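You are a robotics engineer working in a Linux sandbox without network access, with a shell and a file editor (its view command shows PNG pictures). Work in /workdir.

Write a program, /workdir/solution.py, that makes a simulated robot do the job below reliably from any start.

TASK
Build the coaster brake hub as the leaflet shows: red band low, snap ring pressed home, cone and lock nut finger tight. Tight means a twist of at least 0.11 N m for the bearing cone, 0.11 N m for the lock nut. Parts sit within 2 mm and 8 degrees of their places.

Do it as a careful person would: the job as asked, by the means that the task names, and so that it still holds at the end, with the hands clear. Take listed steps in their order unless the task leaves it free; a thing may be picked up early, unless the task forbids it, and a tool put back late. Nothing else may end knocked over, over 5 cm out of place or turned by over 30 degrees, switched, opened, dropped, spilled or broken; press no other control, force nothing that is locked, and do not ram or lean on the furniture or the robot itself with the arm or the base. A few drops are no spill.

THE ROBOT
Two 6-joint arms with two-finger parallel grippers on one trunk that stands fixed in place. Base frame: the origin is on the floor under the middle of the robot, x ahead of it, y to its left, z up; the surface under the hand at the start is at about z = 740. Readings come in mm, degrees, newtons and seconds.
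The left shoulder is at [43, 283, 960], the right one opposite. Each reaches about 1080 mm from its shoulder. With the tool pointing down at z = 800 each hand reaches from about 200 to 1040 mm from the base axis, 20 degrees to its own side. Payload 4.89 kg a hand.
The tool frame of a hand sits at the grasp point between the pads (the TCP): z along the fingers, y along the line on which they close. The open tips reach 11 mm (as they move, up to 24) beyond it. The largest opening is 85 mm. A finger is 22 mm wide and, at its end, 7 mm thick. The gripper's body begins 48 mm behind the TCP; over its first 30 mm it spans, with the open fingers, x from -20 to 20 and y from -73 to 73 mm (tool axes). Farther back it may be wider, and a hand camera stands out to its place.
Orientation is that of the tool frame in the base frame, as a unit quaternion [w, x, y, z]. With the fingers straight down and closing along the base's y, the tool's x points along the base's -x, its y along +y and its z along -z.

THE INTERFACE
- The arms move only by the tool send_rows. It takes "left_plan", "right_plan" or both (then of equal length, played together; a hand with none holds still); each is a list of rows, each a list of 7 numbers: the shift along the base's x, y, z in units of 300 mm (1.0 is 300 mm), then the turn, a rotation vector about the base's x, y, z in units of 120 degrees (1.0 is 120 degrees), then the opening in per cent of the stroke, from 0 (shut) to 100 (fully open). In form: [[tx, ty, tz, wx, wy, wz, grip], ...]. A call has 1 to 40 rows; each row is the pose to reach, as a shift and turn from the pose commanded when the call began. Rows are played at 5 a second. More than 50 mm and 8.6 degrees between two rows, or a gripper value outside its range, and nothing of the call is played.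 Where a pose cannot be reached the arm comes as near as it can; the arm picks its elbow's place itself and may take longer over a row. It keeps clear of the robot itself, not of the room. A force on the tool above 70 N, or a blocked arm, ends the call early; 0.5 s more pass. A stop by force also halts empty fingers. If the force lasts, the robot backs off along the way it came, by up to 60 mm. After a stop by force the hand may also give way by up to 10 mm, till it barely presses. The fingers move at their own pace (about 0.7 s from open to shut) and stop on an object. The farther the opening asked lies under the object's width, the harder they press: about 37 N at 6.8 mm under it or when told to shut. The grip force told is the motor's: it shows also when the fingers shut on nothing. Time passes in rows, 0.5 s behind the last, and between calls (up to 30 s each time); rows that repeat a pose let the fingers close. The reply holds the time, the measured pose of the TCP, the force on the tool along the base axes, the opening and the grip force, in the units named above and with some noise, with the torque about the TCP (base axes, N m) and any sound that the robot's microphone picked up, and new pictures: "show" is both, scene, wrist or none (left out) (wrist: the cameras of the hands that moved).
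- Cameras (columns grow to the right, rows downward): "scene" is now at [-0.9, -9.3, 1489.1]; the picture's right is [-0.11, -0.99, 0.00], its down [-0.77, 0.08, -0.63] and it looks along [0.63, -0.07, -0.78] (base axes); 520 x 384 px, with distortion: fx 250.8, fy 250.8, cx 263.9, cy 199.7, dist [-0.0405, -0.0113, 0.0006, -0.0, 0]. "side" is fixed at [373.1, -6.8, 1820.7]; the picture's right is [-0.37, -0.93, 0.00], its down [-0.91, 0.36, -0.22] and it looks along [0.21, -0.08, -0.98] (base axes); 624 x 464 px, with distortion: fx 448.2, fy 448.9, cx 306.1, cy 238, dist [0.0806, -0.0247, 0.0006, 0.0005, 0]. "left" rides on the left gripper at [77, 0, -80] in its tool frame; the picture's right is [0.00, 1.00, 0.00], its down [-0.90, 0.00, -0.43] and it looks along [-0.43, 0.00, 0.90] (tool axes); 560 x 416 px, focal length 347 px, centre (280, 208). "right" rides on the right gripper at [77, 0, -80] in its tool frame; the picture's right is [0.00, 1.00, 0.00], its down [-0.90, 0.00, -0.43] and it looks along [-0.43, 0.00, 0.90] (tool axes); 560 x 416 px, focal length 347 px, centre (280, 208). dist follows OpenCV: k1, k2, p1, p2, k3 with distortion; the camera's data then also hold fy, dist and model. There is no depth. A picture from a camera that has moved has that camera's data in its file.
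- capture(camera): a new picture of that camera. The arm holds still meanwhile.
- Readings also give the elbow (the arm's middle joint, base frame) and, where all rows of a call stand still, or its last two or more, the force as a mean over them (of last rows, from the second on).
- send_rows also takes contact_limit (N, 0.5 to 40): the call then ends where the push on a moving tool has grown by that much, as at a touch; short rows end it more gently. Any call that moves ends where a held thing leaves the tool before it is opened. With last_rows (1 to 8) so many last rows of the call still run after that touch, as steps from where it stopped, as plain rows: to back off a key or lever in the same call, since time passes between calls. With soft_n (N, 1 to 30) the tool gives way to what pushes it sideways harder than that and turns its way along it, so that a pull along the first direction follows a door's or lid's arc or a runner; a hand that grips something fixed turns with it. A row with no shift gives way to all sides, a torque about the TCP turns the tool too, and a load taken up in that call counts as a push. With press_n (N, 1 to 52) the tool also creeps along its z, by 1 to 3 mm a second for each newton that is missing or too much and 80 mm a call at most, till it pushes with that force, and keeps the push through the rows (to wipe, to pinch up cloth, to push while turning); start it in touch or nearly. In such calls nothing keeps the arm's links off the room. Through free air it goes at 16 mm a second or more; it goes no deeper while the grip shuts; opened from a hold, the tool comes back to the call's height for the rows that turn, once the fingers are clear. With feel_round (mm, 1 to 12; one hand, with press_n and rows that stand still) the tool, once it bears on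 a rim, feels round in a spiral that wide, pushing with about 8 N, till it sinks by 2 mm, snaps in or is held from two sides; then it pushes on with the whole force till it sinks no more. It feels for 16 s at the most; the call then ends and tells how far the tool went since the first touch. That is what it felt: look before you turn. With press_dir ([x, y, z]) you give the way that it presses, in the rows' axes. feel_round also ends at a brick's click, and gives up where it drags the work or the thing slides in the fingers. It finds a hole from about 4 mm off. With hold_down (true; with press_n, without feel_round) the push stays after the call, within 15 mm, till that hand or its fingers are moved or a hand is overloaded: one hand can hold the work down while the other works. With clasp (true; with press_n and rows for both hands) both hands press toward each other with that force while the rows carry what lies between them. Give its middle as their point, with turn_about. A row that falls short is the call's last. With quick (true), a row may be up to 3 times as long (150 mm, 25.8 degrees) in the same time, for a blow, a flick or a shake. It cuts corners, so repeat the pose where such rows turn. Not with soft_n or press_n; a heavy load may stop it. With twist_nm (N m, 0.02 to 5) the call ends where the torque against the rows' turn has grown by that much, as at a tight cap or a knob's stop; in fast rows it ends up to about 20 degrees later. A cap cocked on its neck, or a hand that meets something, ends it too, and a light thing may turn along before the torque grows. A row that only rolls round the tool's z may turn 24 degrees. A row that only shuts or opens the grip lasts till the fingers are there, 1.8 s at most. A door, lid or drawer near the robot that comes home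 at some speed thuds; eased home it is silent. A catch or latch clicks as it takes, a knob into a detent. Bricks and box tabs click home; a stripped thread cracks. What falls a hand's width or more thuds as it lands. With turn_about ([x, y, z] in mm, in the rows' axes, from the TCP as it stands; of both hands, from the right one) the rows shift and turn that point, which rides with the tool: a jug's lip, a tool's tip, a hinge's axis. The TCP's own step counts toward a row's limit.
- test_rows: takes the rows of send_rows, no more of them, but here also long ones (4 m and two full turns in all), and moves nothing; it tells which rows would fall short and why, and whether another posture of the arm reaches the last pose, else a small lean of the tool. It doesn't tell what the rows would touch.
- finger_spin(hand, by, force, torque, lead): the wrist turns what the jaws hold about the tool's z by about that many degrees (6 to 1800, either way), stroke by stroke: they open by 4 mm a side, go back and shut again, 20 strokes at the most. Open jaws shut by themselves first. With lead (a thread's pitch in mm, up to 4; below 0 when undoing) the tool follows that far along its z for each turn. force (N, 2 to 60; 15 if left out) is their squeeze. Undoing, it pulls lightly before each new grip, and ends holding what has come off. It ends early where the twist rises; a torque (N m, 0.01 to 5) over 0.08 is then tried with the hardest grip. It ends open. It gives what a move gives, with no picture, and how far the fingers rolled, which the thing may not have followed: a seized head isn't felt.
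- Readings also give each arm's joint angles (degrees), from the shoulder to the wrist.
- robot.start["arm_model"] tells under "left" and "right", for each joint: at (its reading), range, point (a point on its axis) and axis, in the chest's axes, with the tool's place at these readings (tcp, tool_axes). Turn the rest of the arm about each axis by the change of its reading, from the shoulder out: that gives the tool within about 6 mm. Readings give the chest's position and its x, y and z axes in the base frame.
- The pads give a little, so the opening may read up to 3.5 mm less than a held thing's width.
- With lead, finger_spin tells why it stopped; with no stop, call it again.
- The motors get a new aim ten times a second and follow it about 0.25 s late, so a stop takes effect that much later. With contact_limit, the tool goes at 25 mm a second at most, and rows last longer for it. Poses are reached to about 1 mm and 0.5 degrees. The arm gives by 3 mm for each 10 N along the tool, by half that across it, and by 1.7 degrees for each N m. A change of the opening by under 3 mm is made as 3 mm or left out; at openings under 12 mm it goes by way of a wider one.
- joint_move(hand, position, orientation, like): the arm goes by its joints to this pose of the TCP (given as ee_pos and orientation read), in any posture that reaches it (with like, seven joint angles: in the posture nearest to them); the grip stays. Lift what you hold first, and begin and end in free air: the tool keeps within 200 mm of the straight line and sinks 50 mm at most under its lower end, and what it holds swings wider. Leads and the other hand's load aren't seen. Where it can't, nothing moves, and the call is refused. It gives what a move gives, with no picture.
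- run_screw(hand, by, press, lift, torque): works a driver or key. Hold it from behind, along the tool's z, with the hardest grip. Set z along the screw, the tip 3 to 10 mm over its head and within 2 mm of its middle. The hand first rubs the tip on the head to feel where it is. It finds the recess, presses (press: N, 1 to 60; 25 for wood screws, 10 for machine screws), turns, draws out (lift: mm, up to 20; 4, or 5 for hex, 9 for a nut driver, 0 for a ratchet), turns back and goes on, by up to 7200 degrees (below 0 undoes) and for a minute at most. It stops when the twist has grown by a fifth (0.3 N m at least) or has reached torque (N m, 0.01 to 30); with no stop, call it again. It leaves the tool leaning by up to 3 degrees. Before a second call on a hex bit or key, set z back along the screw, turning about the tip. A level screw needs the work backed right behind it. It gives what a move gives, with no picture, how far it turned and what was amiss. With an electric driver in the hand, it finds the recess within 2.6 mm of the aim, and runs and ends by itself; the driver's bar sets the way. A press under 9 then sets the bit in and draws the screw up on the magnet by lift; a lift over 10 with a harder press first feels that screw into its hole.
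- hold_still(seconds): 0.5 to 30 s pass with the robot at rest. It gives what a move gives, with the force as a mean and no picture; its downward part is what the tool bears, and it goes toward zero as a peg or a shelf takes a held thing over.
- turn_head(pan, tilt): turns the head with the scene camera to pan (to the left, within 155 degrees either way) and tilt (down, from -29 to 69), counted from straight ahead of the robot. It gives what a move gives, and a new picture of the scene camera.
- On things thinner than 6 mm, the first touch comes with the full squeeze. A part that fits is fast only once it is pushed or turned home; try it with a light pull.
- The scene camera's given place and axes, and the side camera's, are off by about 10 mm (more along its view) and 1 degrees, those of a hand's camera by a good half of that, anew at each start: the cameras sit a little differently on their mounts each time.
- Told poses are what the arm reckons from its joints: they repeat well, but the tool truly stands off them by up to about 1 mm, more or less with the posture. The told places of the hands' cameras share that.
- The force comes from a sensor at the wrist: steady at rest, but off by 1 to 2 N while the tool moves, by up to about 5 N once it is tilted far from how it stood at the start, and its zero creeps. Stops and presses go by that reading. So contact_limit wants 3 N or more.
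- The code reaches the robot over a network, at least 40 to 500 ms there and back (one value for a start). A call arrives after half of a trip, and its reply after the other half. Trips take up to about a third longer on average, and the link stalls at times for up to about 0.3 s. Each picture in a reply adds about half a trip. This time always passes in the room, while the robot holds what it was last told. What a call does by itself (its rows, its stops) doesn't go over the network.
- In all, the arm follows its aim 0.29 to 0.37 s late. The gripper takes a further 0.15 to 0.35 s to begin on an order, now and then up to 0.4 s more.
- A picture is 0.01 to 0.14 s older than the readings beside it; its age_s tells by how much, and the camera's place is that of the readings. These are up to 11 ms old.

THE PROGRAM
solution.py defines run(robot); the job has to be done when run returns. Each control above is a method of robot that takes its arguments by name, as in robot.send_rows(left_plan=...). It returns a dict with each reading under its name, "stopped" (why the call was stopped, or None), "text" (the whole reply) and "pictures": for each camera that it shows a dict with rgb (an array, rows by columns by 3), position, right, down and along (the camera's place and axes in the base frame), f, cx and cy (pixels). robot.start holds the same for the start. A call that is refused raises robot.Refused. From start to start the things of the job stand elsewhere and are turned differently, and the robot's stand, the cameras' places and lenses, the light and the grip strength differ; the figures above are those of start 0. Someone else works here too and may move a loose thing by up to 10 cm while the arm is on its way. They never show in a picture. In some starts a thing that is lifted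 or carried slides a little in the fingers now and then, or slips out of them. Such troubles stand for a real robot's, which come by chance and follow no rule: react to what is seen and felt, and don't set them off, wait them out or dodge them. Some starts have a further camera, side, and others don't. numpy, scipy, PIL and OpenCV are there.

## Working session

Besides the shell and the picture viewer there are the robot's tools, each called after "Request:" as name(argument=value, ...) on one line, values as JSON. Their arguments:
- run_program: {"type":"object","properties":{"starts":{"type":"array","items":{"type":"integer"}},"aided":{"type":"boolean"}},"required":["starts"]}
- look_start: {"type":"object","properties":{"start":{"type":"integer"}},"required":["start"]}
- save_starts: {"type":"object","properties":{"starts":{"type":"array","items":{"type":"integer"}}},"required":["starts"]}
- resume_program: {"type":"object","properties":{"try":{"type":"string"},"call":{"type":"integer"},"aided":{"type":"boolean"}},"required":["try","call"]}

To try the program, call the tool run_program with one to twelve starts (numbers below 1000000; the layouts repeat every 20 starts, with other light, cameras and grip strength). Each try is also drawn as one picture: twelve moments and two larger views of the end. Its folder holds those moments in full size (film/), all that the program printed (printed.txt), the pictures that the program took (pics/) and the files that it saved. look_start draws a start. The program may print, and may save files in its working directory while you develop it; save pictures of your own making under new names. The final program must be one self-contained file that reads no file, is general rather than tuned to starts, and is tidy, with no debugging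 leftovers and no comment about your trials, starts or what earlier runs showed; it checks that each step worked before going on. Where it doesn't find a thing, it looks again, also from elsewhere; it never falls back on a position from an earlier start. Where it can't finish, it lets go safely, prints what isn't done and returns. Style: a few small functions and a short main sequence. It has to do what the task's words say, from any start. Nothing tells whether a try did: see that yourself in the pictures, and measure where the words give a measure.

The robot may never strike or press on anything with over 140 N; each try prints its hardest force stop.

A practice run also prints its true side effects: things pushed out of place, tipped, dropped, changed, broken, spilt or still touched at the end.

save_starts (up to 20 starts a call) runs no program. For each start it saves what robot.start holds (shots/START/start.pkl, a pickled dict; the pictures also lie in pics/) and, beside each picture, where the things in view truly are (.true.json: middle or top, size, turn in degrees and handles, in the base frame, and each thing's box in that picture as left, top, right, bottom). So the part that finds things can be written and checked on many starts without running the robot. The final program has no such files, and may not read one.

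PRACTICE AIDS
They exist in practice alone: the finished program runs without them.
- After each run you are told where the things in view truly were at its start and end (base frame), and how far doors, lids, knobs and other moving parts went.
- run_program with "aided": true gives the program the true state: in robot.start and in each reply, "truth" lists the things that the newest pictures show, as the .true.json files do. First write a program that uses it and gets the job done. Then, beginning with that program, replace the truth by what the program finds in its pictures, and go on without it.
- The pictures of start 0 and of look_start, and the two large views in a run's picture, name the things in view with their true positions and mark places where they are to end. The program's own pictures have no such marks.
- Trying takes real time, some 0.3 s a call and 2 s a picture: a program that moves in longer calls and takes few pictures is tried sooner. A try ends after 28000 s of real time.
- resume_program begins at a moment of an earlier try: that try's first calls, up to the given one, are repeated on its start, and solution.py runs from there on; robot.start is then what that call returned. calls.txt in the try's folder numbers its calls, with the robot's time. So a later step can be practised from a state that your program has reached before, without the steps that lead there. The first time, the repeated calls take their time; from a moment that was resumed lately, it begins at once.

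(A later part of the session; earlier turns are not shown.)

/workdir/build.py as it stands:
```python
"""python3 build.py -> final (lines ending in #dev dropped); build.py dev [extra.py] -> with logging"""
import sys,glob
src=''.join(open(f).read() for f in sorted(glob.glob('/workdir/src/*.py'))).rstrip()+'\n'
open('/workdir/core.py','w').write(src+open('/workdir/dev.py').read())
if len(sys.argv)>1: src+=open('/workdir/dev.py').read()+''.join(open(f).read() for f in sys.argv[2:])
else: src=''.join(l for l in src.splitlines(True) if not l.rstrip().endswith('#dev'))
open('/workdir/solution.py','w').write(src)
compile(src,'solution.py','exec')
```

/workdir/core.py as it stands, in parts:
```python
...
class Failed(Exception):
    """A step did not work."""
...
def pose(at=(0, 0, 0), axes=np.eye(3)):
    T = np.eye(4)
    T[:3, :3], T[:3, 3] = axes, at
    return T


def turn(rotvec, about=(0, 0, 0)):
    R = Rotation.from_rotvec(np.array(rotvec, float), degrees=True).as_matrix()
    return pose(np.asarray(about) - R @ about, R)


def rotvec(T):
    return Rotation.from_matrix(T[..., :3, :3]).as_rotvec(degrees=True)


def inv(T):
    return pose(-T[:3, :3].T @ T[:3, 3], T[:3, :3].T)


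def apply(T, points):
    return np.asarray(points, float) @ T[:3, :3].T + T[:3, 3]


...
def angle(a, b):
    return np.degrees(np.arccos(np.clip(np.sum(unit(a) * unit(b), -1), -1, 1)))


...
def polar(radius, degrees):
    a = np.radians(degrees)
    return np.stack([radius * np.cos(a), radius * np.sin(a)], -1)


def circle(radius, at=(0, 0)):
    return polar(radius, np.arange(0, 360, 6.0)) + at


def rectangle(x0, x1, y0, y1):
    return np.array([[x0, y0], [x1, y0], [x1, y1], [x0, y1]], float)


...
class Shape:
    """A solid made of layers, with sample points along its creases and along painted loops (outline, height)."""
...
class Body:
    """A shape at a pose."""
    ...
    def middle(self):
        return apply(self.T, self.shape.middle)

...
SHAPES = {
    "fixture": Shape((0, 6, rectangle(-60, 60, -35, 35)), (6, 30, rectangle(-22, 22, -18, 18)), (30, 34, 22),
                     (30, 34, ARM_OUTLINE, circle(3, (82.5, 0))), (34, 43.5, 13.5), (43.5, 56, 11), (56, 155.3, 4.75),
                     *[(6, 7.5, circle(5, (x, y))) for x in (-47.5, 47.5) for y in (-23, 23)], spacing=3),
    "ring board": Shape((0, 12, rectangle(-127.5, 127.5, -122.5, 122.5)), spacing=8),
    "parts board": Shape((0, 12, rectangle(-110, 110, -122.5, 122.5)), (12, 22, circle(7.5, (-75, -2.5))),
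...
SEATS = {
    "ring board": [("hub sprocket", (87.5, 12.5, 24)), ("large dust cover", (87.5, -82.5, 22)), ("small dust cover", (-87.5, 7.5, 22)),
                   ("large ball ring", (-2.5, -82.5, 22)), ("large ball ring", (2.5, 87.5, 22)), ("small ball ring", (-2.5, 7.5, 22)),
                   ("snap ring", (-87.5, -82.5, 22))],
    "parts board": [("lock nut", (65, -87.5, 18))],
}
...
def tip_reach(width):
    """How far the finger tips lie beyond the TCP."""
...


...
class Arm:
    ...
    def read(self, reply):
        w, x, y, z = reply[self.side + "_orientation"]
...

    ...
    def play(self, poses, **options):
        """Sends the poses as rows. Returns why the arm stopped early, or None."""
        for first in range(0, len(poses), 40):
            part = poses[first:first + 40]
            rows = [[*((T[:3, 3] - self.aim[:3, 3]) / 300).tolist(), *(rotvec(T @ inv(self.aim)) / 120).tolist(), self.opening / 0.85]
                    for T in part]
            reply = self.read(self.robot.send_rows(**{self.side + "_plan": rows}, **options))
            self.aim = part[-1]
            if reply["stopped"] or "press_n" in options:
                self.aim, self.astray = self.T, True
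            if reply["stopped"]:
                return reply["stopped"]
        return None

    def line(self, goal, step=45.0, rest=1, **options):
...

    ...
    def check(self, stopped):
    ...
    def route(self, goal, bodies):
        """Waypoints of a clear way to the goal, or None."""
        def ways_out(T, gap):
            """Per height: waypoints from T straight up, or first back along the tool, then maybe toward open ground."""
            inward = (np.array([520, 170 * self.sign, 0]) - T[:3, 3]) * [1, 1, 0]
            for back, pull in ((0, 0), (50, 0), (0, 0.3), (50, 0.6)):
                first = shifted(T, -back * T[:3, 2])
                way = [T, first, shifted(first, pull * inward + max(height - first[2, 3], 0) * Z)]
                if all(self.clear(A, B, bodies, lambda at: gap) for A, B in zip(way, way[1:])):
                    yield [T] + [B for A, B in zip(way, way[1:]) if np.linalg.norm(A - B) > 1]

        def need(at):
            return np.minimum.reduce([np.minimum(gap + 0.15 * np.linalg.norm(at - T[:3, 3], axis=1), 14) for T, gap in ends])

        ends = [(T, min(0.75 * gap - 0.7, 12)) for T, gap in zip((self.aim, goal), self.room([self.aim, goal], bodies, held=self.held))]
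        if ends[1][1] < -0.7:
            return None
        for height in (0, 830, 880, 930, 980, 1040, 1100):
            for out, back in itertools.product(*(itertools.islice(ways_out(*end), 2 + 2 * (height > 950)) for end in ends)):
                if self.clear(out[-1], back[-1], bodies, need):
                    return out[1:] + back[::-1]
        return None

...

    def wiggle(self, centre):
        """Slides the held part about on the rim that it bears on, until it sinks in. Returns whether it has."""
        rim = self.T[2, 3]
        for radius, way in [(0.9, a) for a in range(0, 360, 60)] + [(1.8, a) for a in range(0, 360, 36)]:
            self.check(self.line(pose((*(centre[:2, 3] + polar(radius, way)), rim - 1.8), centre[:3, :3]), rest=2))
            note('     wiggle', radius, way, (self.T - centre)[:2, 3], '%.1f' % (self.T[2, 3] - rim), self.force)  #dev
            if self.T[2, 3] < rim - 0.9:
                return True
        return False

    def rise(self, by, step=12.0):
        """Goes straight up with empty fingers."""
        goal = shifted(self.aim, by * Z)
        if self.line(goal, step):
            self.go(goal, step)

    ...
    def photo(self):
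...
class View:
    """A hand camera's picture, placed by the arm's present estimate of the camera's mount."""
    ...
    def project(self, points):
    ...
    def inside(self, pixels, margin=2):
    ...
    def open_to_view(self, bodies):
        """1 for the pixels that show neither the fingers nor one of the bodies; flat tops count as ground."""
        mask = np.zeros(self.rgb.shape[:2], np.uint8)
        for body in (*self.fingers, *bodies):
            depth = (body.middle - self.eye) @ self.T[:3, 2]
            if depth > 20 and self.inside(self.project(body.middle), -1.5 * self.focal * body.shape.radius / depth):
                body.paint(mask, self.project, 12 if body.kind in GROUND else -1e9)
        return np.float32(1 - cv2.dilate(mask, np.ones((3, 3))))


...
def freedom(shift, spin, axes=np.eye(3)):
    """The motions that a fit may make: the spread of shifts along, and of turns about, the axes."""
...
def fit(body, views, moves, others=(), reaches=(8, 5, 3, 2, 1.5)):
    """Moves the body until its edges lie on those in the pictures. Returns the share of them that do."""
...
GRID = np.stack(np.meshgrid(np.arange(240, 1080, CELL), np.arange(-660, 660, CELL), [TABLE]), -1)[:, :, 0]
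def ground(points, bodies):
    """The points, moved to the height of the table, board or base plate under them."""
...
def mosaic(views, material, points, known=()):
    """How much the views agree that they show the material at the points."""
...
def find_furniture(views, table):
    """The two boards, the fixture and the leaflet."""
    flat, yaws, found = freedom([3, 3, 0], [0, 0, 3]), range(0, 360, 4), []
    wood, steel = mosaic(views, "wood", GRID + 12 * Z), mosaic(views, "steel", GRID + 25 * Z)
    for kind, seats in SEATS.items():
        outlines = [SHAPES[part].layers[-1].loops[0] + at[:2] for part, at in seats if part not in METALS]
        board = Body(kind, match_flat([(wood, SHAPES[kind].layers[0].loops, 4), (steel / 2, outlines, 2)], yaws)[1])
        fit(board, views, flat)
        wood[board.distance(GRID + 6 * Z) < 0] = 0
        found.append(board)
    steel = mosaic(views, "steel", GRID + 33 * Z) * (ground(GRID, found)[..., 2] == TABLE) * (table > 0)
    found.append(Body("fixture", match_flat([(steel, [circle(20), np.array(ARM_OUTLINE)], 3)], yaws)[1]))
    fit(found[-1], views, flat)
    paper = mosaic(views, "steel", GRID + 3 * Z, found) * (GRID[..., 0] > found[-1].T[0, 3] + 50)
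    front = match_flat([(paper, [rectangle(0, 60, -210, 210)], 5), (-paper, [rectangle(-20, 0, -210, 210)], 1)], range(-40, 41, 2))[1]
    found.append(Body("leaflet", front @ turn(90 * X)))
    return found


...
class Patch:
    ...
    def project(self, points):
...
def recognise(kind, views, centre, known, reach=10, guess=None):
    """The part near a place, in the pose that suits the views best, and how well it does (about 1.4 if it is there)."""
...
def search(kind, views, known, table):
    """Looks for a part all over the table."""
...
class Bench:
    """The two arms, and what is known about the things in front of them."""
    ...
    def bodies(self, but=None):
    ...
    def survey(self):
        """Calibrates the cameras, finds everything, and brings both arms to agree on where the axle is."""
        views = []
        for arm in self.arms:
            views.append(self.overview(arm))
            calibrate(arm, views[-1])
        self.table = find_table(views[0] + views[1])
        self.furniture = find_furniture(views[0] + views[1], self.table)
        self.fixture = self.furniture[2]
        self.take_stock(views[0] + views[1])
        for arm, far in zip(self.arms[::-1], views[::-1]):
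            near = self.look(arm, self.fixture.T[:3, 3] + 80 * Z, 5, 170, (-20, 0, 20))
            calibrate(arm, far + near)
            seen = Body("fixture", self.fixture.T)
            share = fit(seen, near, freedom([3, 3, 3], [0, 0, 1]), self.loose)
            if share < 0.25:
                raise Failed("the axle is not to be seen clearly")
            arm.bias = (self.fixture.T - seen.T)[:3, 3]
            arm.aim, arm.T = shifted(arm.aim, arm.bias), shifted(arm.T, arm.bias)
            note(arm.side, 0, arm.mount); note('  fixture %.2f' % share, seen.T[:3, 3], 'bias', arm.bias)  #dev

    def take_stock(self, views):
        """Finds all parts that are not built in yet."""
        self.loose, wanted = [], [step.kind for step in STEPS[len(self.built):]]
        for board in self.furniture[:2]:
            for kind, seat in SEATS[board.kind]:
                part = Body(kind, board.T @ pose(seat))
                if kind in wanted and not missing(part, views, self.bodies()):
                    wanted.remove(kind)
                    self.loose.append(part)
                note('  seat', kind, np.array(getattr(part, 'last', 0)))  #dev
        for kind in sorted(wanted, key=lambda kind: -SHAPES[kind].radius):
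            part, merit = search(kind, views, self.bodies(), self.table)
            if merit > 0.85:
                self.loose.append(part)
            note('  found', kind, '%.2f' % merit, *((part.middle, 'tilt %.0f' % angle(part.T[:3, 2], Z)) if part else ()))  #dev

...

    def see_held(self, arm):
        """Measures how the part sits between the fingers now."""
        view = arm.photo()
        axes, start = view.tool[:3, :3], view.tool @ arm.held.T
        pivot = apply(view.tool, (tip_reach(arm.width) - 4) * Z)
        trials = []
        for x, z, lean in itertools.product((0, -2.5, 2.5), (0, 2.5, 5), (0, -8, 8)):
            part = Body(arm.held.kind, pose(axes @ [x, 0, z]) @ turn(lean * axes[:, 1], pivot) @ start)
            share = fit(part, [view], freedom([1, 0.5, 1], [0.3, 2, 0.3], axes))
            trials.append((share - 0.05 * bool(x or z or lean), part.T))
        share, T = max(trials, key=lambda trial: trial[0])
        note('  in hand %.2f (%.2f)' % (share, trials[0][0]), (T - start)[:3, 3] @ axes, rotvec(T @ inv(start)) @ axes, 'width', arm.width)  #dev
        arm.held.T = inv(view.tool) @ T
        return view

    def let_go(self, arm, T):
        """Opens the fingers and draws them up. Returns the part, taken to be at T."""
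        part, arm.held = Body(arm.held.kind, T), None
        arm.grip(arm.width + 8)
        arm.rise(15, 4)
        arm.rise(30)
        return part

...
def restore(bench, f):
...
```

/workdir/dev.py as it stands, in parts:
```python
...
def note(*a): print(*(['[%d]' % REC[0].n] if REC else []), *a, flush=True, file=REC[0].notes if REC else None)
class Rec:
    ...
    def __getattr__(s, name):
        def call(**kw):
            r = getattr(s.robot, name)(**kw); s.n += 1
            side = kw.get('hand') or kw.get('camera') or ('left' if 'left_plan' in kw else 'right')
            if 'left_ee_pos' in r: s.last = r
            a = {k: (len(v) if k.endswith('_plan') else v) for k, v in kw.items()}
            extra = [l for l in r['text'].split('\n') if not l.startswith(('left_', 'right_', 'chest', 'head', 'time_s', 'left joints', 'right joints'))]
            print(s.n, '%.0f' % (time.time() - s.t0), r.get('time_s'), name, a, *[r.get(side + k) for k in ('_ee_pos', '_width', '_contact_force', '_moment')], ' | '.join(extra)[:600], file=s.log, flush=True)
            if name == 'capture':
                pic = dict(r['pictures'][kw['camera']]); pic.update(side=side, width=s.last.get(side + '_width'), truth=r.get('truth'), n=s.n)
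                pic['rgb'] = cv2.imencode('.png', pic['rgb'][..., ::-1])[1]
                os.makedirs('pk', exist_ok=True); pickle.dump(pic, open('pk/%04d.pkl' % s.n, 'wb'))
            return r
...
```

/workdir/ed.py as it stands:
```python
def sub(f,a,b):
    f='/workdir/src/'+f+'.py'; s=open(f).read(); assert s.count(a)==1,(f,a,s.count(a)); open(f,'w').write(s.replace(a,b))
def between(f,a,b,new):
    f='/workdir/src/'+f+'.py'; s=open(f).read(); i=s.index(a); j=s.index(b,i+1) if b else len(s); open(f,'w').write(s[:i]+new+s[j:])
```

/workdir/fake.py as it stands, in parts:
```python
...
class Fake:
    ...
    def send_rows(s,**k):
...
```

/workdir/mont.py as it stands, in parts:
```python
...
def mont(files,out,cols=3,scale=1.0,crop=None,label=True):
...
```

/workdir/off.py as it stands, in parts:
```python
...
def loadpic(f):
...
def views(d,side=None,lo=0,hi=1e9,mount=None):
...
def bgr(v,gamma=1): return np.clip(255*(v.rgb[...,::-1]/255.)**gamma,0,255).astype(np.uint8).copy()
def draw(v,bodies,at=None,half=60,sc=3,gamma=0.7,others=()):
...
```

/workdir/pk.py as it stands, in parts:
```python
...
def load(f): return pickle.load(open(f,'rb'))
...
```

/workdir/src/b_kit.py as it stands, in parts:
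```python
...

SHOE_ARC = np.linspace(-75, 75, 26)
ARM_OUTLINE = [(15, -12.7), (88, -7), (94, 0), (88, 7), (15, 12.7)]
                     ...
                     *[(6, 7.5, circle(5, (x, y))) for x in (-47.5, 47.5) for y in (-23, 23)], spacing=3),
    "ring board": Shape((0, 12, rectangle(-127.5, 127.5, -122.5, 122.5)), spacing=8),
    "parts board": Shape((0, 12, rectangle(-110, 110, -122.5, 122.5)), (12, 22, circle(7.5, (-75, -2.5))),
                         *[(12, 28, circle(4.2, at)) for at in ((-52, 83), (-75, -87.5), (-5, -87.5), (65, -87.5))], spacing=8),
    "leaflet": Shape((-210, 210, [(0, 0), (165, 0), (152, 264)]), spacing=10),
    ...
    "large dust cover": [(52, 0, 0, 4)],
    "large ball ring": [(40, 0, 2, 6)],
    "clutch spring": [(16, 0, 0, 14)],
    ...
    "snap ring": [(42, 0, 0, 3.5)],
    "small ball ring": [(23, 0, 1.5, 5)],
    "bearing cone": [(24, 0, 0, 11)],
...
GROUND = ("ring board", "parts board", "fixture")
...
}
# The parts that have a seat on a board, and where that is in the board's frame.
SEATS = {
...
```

View /workdir/v/m.png

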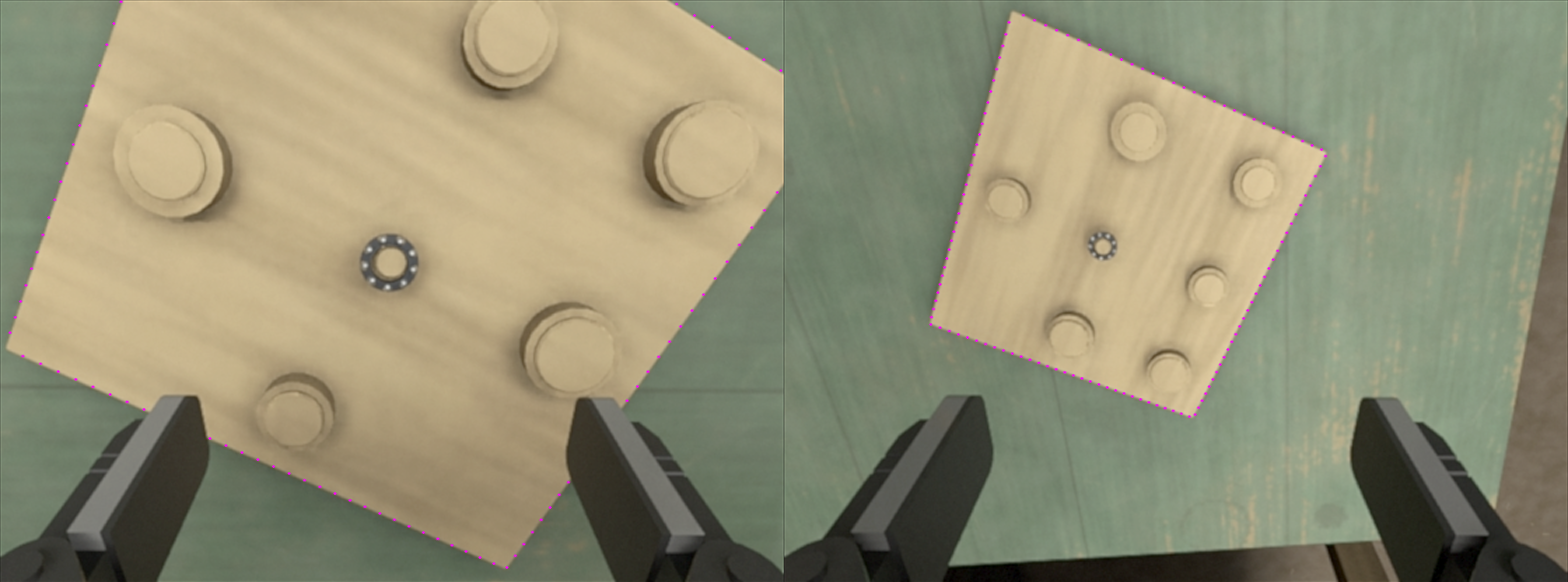

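```bash
cd /workdir && cat > t19.py <<'E'
from off import *
V=views('runs/024_start14',lo=446,hi=503)
d=pickle.load(open(sorted(glob.glob('runs/024_start14/st/12*'))[0],'rb')); B=Body(*d['furniture'][0])
ims=[]
for kind,seat in SEATS['ring board']:
    c=apply(B.T,seat); W=sorted([v for v in V if v.inside(v.project(c),25)],key=lambda v:np.linalg.norm(v.eye-c))[:6]
    hole=np.linalg.norm(SHAPES[kind].layers[0].loops[1],axis=1).min(); out=SHAPES[kind].high[0]
    best=[]
    for r in np.arange(hole+1,out+3,1.0):
        b=Body(kind,pose(c),Shape((-seat[2]+12,0,r))); best.append((fit(b,W,freedom([.5,.5,0],[0,0,0]),(),(2,1.5)),r))
    R=max(best)[1]; bb=[]
    for r in np.arange(hole-2.5,hole+.1,.5):
      for h in (1.5,2,3,4,5,6):
        b=Body(kind,pose(c),Shape((0,h,r))); bb.append((fit(b,W,freedom([.3,.3,0],[0,0,0]),(),(2,1.5)),r,h))
    print(kind,'hole %.1f out %.1f'%(hole,out),np.array(max(best)),np.array(sorted(bb)[-3:]).tolist())
    v=max(W[:4],key=lambda v:angle(v.eye-c,Z))
    ims.append(draw(v,[Body(kind,pose(c),Shape((-seat[2]+12,0,R),(0,max(bb)[2],max(bb)[1]),spacing=4))],half=45,sc=4))
mont(ims,'v/m.png',4,1.0)
E
python3 t19.py | cut -c1-200
```

```text
hub sprocket hole 15.0 out 31.0 [ 0.59 20.  ] [[0.32755610579481886, 13.000000000000002, 3.0], [0.3336725231440197, 13.000000000000002, 1.5], [0.3384050866078818, 13.000000000000002, 2.0]]
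large dust cover hole 14.3 out 25.9 [ 0.53 17.3 ] [[0.3895917884985791, 11.799999999999999, 2.0], [0.40740691186003936, 11.799999999999999, 4.0], [0.4184994545928367, 11.799999999999999, 3.0]]
small dust cover hole 17.7 out 23.9 [ 0.52 19.7 ] [[0.4097678759273801, 15.199999999999996, 2.0], [0.4297535893215618, 15.699999999999996, 4.0], [0.4411820555995603, 15.699999999999996, 3.0]]
large ball ring hole 14.0 out 19.7 [ 0.53 16.  ] [[0.3830830900520468, 11.999999999999998, 2.0], [0.3888056444539242, 11.999999999999998, 4.0], [0.39949608965239874, 11.999999999999998, 3.0]]
large ball ring hole 14.0 out 19.7 [ 0.48 16.  ] [[0.4011966485933238, 11.999999999999998, 2.0], [0.4093938167676142, 11.999999999999998, 4.0], [0.41521120526963323, 11.999999999999998, 3.0]]
small ball ring hole 7.0 out 11.5 [0.54 9.  ] [[0.7059516951905851, 5.499999999999999, 6.0], [0.7747321389220612, 5.499999999999999, 4.0], [0.7789430365435304, 5.499999999999999, 5.0]]
snap ring hole 17.5 out 20.9 [ 0.53 18.5 ] [[0.28563900927667657, 15.499999999999996, 2.0], [0.2877388996935481, 14.999999999999996, 1.5], [0.29313370743027284, 14.999999999999996, 2.0]]
```

View /workdir/v/m.png

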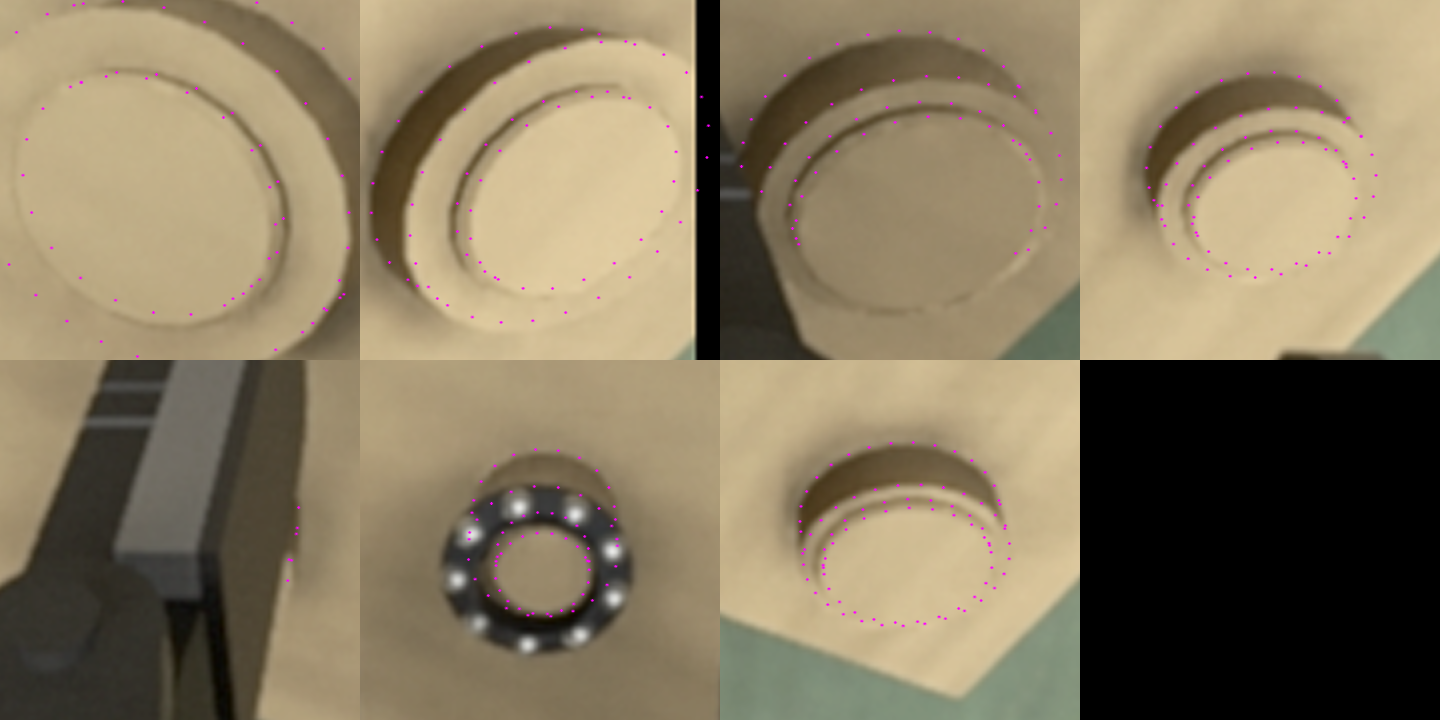

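```bash
cd /workdir && cat > t19.py <<'E'
from off import *
V=views('runs/024_start14',lo=446,hi=560)
d=pickle.load(open(sorted(glob.glob('runs/024_start14/st/12*'))[0],'rb')); B=Body(*d['furniture'][1])
W=sorted([v for v in V if v.inside(v.project(B.middle),100)],key=lambda v:np.linalg.norm(v.eye-B.middle))
N=Body('lock nut',B.T@pose(SEATS['parts board'][0][1]))
ims=[draw(W[0],[B],half=0,sc=1.0)]+[cv2.resize(draw(v,[N],half=40,sc=5),(416,416)) for v in V if v.n in (554,556)]
cv2.imwrite('v/m.png',np.hstack(ims))
E
python3 t19.py | cut -c1-200
```

```text
(no output)
```

View /workdir/v/m.png

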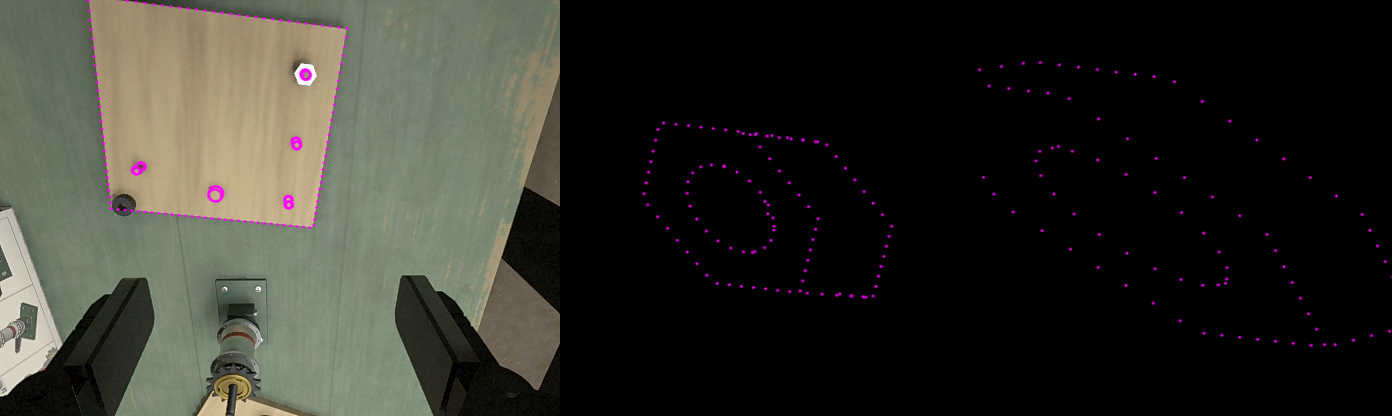

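```bash
cd /workdir && cat > t19.py <<'E'
from off import *
V=views('runs/024_start14',lo=557,hi=565)
d=pickle.load(open(sorted(glob.glob('runs/024_start14/st/12*'))[0],'rb')); B=Body(*d['furniture'][1])
N=Body('lock nut',B.T@pose(SEATS['parts board'][0][1]))
ims=[bgr(V[0],0.7)]+[cv2.resize(draw(v,[],at=N.middle,half=40,sc=5),(416,416)) for v in V[:2]]
cv2.imwrite('v/m.png',np.hstack(ims))
E
python3 t19.py | cut -c1-200
```

```text
(no output)
```

View /workdir/v/m.png

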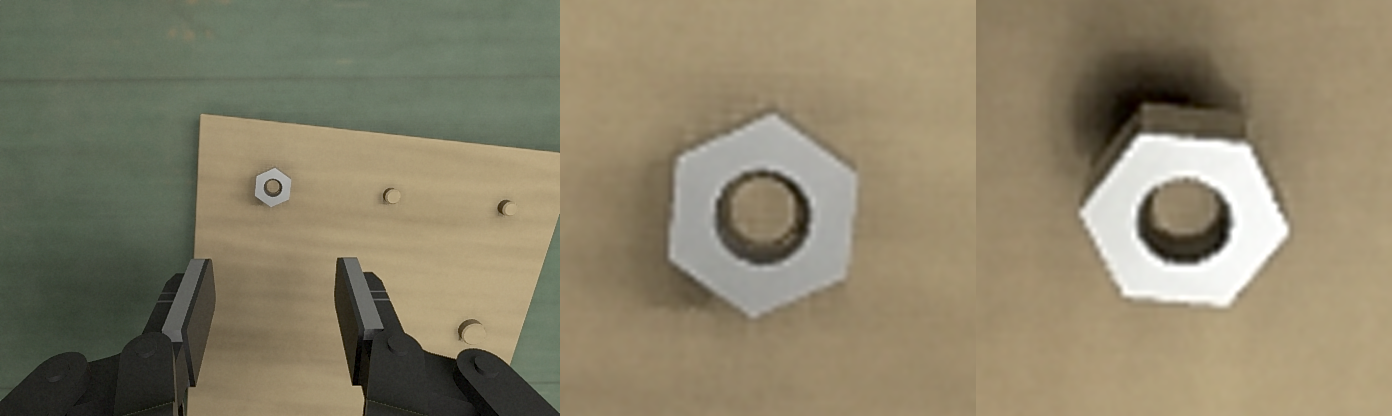

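```bash
cd /workdir && cp -r src src_024 && python3 - <<'E'
from ed import *
# kit
s=open('src/b_kit.py').read()
i=s.index('# The parts that have a seat on a board'); s=s[:i].rstrip()+'\n'
s=s.replace('''SHOE_ARC =''','''# The parts that have a seat on a board: where that is in the board's frame, and the radius of its pedestal.
SEATS = {
    "ring board": [("hub sprocket", (87.5, 12.5, 24), 20), ("large dust cover", (87.5, -82.5, 22), 17.3),
                   ("small dust cover", (-87.5, 7.5, 22), 19.7), ("large ball ring", (-2.5, -82.5, 22), 16),
                   ("large ball ring", (2.5, 87.5, 22), 16), ("small ball ring", (-2.5, 7.5, 22), 9), ("snap ring", (-87.5, -82.5, 22), 18.5)],
    "parts board": [("lock nut", (65, -87.5, 18), 7.5)],
}
PEDESTALS = {board: [(12, at[2], circle(radius, at[:2])) for _, at, radius in seats] for board, seats in SEATS.items()}
SHOE_ARC =''')
s=s.replace('Shape((0, 12, rectangle(-127.5, 127.5, -122.5, 122.5)), spacing=8)','Shape((0, 12, rectangle(-127.5, 127.5, -122.5, 122.5)), *PEDESTALS["ring board"], spacing=8)')
s=s.replace('''(12, 22, circle(7.5, (-75, -2.5))),
                         *[(12, 28, circle(4.2, at)) for at in ((-52, 83), (-75, -87.5), (-5, -87.5), (65, -87.5))], spacing=8)''','''*PEDESTALS["parts board"], (12, 22, circle(7.5, (-75, -2.5))),
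                         *[(12, 28, circle(4.2, at)) for at in ((-52, 83), (-75, -87.5), (-5, -87.5))], spacing=8)''')
s=s.replace('"large ball ring": [(40, 0, 2, 6)]','"large ball ring": [(40, 0, 2, 5.4)]').replace('"small ball ring": [(23, 0, 1.5, 5)]','"small ball ring": [(23, 0, 1, 4)]')
open('src/b_kit.py','w').write(s)
sub('e_find','for part, at in seats if','for part, at, _ in seats if')
sub('g_bench','for kind, seat in SEATS[board.kind]:','for kind, seat, _ in SEATS[board.kind]:')
sub('d_vision','''            if depth > 20 and self.inside(''','''            if body.kind not in SEATS and depth > 20 and self.inside(''')
sub('d_vision','''12 if body.kind in GROUND else -1e9)''','''12 if body.kind == "fixture" else -1e9)''')
sub('d_vision','''flat tops count as ground."""''','''boards and base plate count as ground."""''')
# arm
between('c_arm','    def wiggle(','    def rise(','''    def wiggle(self, centre, depth=1.8):
        """Slides about on the rim that the tool or its load bears on, until that sinks in. Returns whether it has."""
        rim = self.T[2, 3]
        for radius, count in ((0.9, 6), (1.8, 10), (2.7, 12)):
            for way in np.arange(count) * 360 / count:
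                self.check(self.line(pose((*(centre[:2, 3] + polar(radius, way)), rim - depth), centre[:3, :3]), rest=2))
                note('     wiggle', radius, way, (self.T - centre)[:2, 3], '%.1f' % (self.T[2, 3] - rim), self.force)  #dev
                if self.T[2, 3] < rim - 0.9:
                    return True
        return False

''')
sub('c_arm','''            reply = self.read(self.robot.send_rows(**{self.side + "_plan": rows}, **options))
''','''            try:
                reply = self.read(self.robot.send_rows(**{self.side + "_plan": rows}, **options))
            except self.robot.Refused as refusal:
                raise Failed("a move was refused: %s" % refusal)
''')
sub('c_arm','for height in (0, 830, 880, 930, 980, 1040, 1100):','for height in (850, 890, 930, 980, 1040, 1100):')
sub('g_bench','arm.bias = (self.fixture.T - seen.T)[:3, 3]','arm.bias = (self.fixture.T - seen.T)[:3, 3] * [1, 1, 0]')
between('g_bench','    def see_held(','    def let_go(','''    def see_held(self, arm):
        """Measures how the part sits between the fingers now: as it was taken, unless it has clearly slid."""
        view = arm.photo()
        axes, start = view.tool[:3, :3], view.tool @ arm.held.T
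        pivot, best = apply(view.tool, (tip_reach(arm.width) - 4) * Z), Body(arm.held.kind, start)
        top = fit(best, [view], freedom([1, 1, 0.15], [0.5, 0.5, 0.5]), (), (5, 3, 2, 1.5)) + 0.17
        first = top - 0.17; alt = 0  #dev
        for x, z, lean in itertools.product((0, -3, 3), (0, 3, 6), (0, -9, 9)):
            part = Body(arm.held.kind, pose(axes @ [x, 0, z]) @ turn(lean * axes[:, 1], pivot) @ start)
            share = fit(part, [view], freedom([1, 0.5, 1], [0.3, 2, 0.3], axes))
            alt = max(alt, share)  #dev
            if share > top:
                top, best = share, part
        note('  in hand %.2f (slid %.2f)' % (first, alt), (best.T - start)[:3, 3] @ axes, rotvec(best.T @ inv(start)) @ axes, 'width', arm.width, 'SLID' * (alt > first + 0.17), true_held(arm, view, best))  #dev
        arm.held.T = inv(view.tool) @ best.T
        return view

''')
E
cat >> dev.py <<'E'
def true_held(arm, view, part):
    return [(np.array(t['centre']) - part.middle, t['tilt']) for t in getattr(arm.robot, 'truth', None) or [] if t['name'] == part.kind and np.linalg.norm(t['centre'] - part.middle) < 30]
E
python3 - <<'E'
s=open('/workdir/dev.py').read()
s=s.replace("                pic = dict(r['pictures']","                s.__dict__['truth'] = r.get('truth')\n                pic = dict(r['pictures']")
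open('/workdir/dev.py','w').write(s)
E
python3 build.py dev; cat t9.py t14.py
```

```text
from off import *
import sys
LOOSE=['hub shell','driver','clutch cone','brake shoe','brake shoe','bearing cone','clutch spring']
for s in map(int,sys.argv[1:]):
    V=survey(s); TB=truth_bodies(s); t=time.time()
    tb=find_table(V); K=find_furniture(V,tb)
    def err(b):
        c=[x for x in TB if x.kind==b.kind]
        if not c: return 'no truth'
        x=min(c,key=lambda x:np.linalg.norm(x.t['centre']-b.middle)); return '%s tilt %d/%d'%(b.middle-x.t['centre'],angle(b.T[:3,2],Z),x.tilt)
    print('==',s,'fix',K[2].T[:2,3].round(),'%.0f'%heading(K[2].T[:3,0]),'leaf',[(apply(K[3].T,[96,0,0])-b.t['centre'])[:2].round() for b in TB if b.kind=='leaflet'],'pb',[(K[1].middle-b.t['centre'])[:2].round(1) for b in TB if b.kind=='parts board'],end=' ')
    for b in K[:2]:
        for k,at in SEATS[b.kind]:
            K.append(Body(k,b.T@pose(at)))
    print('seats',np.max([min(np.linalg.norm((x.t['centre']-b.middle)[:2]) for x in TB if x.kind==b.kind) for b in K[4:]]).round(1))
    out=[]; t0=time.time()
    for k in LOOSE:
        t=time.time(); b,m=search(k,V,K,tb); K.append(b)
        x=min([x for x in TB if x.kind==k],key=lambda x:np.linalg.norm(x.t['centre']-b.middle)); tl=angle(b.T[:3,2],Z)
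        alt=[(m2,angle(b2.T[:3,2],Z)) for b2,m2 in b.alts if angle(b2.T[:3,2],b.T[:3,2])>25][:1]
        out.append('%s %.2f'%(k.split()[-1][:4],m)+(' %s'%err(b) if np.linalg.norm(x.t['centre']-b.middle)>2.5 or abs(tl-x.tilt)>3 else '')+''.join(' (%.2f/%d)'%a for a in alt if a[0]>m-0.08))
    print('  %.0fs'%(time.time()-t0),' | '.join(out),flush=True)
    pickle.dump([(b.kind,b.T) for b in K],open(f'/tmp/world{s}.pkl','wb'))
from off import *
import sys
class R0: start=pickle.load(open('shots/0/start.pkl','rb'))
for s in map(int,sys.argv[1:]):
    B=Bench(R0); W=[Body(*b) for b in pickle.load(open(f'/tmp/world{s}.pkl','rb'))]; B.furniture,B.loose,B.fixture=W[:4],W[4:],W[2]
    B.table=find_table(survey(s)); out=[]
    for step in STEPS:
        part=max([p for p in B.loose if p.kind==step.kind],key=lambda p:p.T[2,2]); screwed=step.put is screw_down; t=time.time(); txt=''
        goals=[shifted(x,step.above*Z) for x in seats(B,step)]
        try:
          for k in range(4):
            way=plan(B.arms,part,goals,B.bodies(part),lambda g:g.pitch==g.side==0 if screwed else abs(g.pitch)<45) if part.T[2,2]>0.9 else None
            if way: break
            way=B.way_to_stand(part); g=way.goal; txt+='<%s%d tilt %d->%d tool %d/%d>'%(way.arm.side[0],way.grasp.pitch,angle(part.T[:3,2],Z),angle(g[:3,2],Z),*[angle((T@inv(way.held))[:3,2],-Z) for T in (way.start,g)])
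            part.T=g if g[2,2]<0.9 else pose(g[:3,3])@swing(g[:3,2],Z)@pose(axes=g[:3,:3])
          out.append(txt+'%s%d'%(way.arm.side[0],way.grasp.pitch)+('(%.0fs)'%(time.time()-t) if time.time()-t>8 else '')); part.T=shifted(way.goal,-step.above*Z)
        except Failed as e: out.append(txt+'FAIL '+step.kind); part.T=seats(B,step)[0]
        B.loose.remove(part); B.built.append(part)
    print(s,' '.join(out),flush=True)
```

```bash
cd /workdir && cat >> off.py <<'E'
def state(d,n):
    """bench state dumped last before call n"""
    f=max([f for f in glob.glob(d+'/st/*') if int(f[-8:-4])<=n],key=lambda f:int(f[-8:-4]))
    class R0: start=pickle.load(open('/workdir/shots/0/start.pkl','rb')); Refused=KeyError
    B=Bench(R0); restore(B,f); B.fixture=next(b for b in B.furniture if b.kind=='fixture'); return B
def pics(d,B,lo,hi):
    out=[]
    for f in sorted(glob.glob(d+'/pk/*.pkl')):
        if lo<=int(f[-8:-4])<=hi:
            p=loadpic(f)
            if p['side']!='scene':
                a=B.arms[p['side']=='right']; a.bias=a.bias*[1,1,0]; a.width=p['width']; v=View(p,a); v.n=p['n']; v.truth=p['truth']; out.append(v)
    return out
def notes(d,word): return [(int(l[1:l.index(']')]),l) for l in open(d+'/notes.txt') if word in l and l[0]=='[']
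E
grep -n 'TROUBLE\|found' runs/024_start3/notes.txt | tail -12 | cut -c1-120;  grep -n 'TROUBLE\|found large' runs/024_start15/notes.txt | cut -c1-120
cat > t20.py <<'E'
from off import *
ims=[]
for d,hi,kind,at in (('runs/024_start3',None,'small ball ring',(396,3,742)),('runs/024_start15',None,'large ball ring',(735,184,755))):
    hi=[n for n,l in notes(d,'found '+kind)][0]; B=state(d,hi); V=pics(d,B,hi-46,hi); print([v.n for v in V])
    known=B.bodies(); at=np.array(at,float)
    shape=SHAPES[kind]; points=ground(GRID,known)+min(shape.middle[2],15)*Z
    image=mosaic(V,'steel',points,known)*(B.table>6)
    im=cv2.cvtColor(np.uint8(np.clip(image,0,1)*255),8); k=np.unravel_index(np.linalg.norm(GRID-at,axis=-1).argmin(),image.shape); cv2.circle(im,(int(k[1]),int(k[0])),12,(0,0,255)); ims.append(im)
    W=sorted([v for v in V if v.inside(v.project(at),10)],key=lambda v:np.linalg.norm(v.eye-at))
    ims.append(np.vstack([draw(v,[],at=at,half=55,sc=2) for v in W[:2]]))
    print(len(W),[round(np.linalg.norm(v.eye-at)) for v in W],recognise(kind,V,at,known)[1],search(kind,V,known,B.table)[1])
cv2.imwrite('v/m.png',np.hstack(ims))
E
python3 t20.py
```

```text
210:[457] TROUBLE the small ball ring does not go down
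221:[515]   found bearing cone 1.51 [ 451.95 -284.76  745.5 ] tilt 0
222:[515]   found small ball ring 0.68 [1008.46   68.68  742.5 ] tilt 0
224:[515] TROUBLE no small ball ring is to be seen
233:[561]   found bearing cone 1.50 [ 451.87 -284.88  745.5 ] tilt 0
234:[561]   found small ball ring 0.70 [1008.6   68.6  742.5] tilt 0
236:[561] TROUBLE no small ball ring is to be seen
245:[607]   found bearing cone 1.51 [ 451.97 -284.84  745.5 ] tilt 0
246:[607]   found small ball ring 0.67 [1008.73   68.62  742.5 ] tilt 0
248:[607] TROUBLE no small ball ring is to be seen
257:[653]   found bearing cone 1.52 [ 451.97 -284.99  745.5 ] tilt 0
258:[653]   found small ball ring 0.70 [1008.28   69.22  742.5 ] tilt 0
145:[312] TROUBLE the left arm was stopped: stopped in row 9 (left hand): the held thing left the tool; the commanded po
155:[362]   found large ball ring 0.55 [716.17 -12.94 749.  ] tilt 0
158:[362] TROUBLE no large ball ring is to be seen
168:[409]   found large ball ring 0.59 [716.27 -13.08 749.  ] tilt 0
171:[409] TROUBLE no large ball ring is to be seen
181:[457]   found large ball ring 0.52 [716.07  -8.48 749.  ] tilt 0
184:[457] TROUBLE no large ball ring is to be seen
194:[503]   found large ball ring 0.57 [716.39 -12.64 749.  ] tilt 0
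[474, 476, 478, 480, 482, 484, 486, 488, 490, 492, 496, 499, 501, 503, 505, 507, 509, 511, 513, 515]
4 [414, 424, 589, 603] 1.257170811134462 0.6891927725027033
[320, 323, 325, 328, 330, 332, 334, 336, 338, 340, 344, 346, 348, 350, 352, 354, 356, 358, 360, 362]
13 [399, 412, 412, 455, 457, 461, 468, 471, 484, 535, 590, 602, 685] 1.4351205339888868 1.4431468615714453
```

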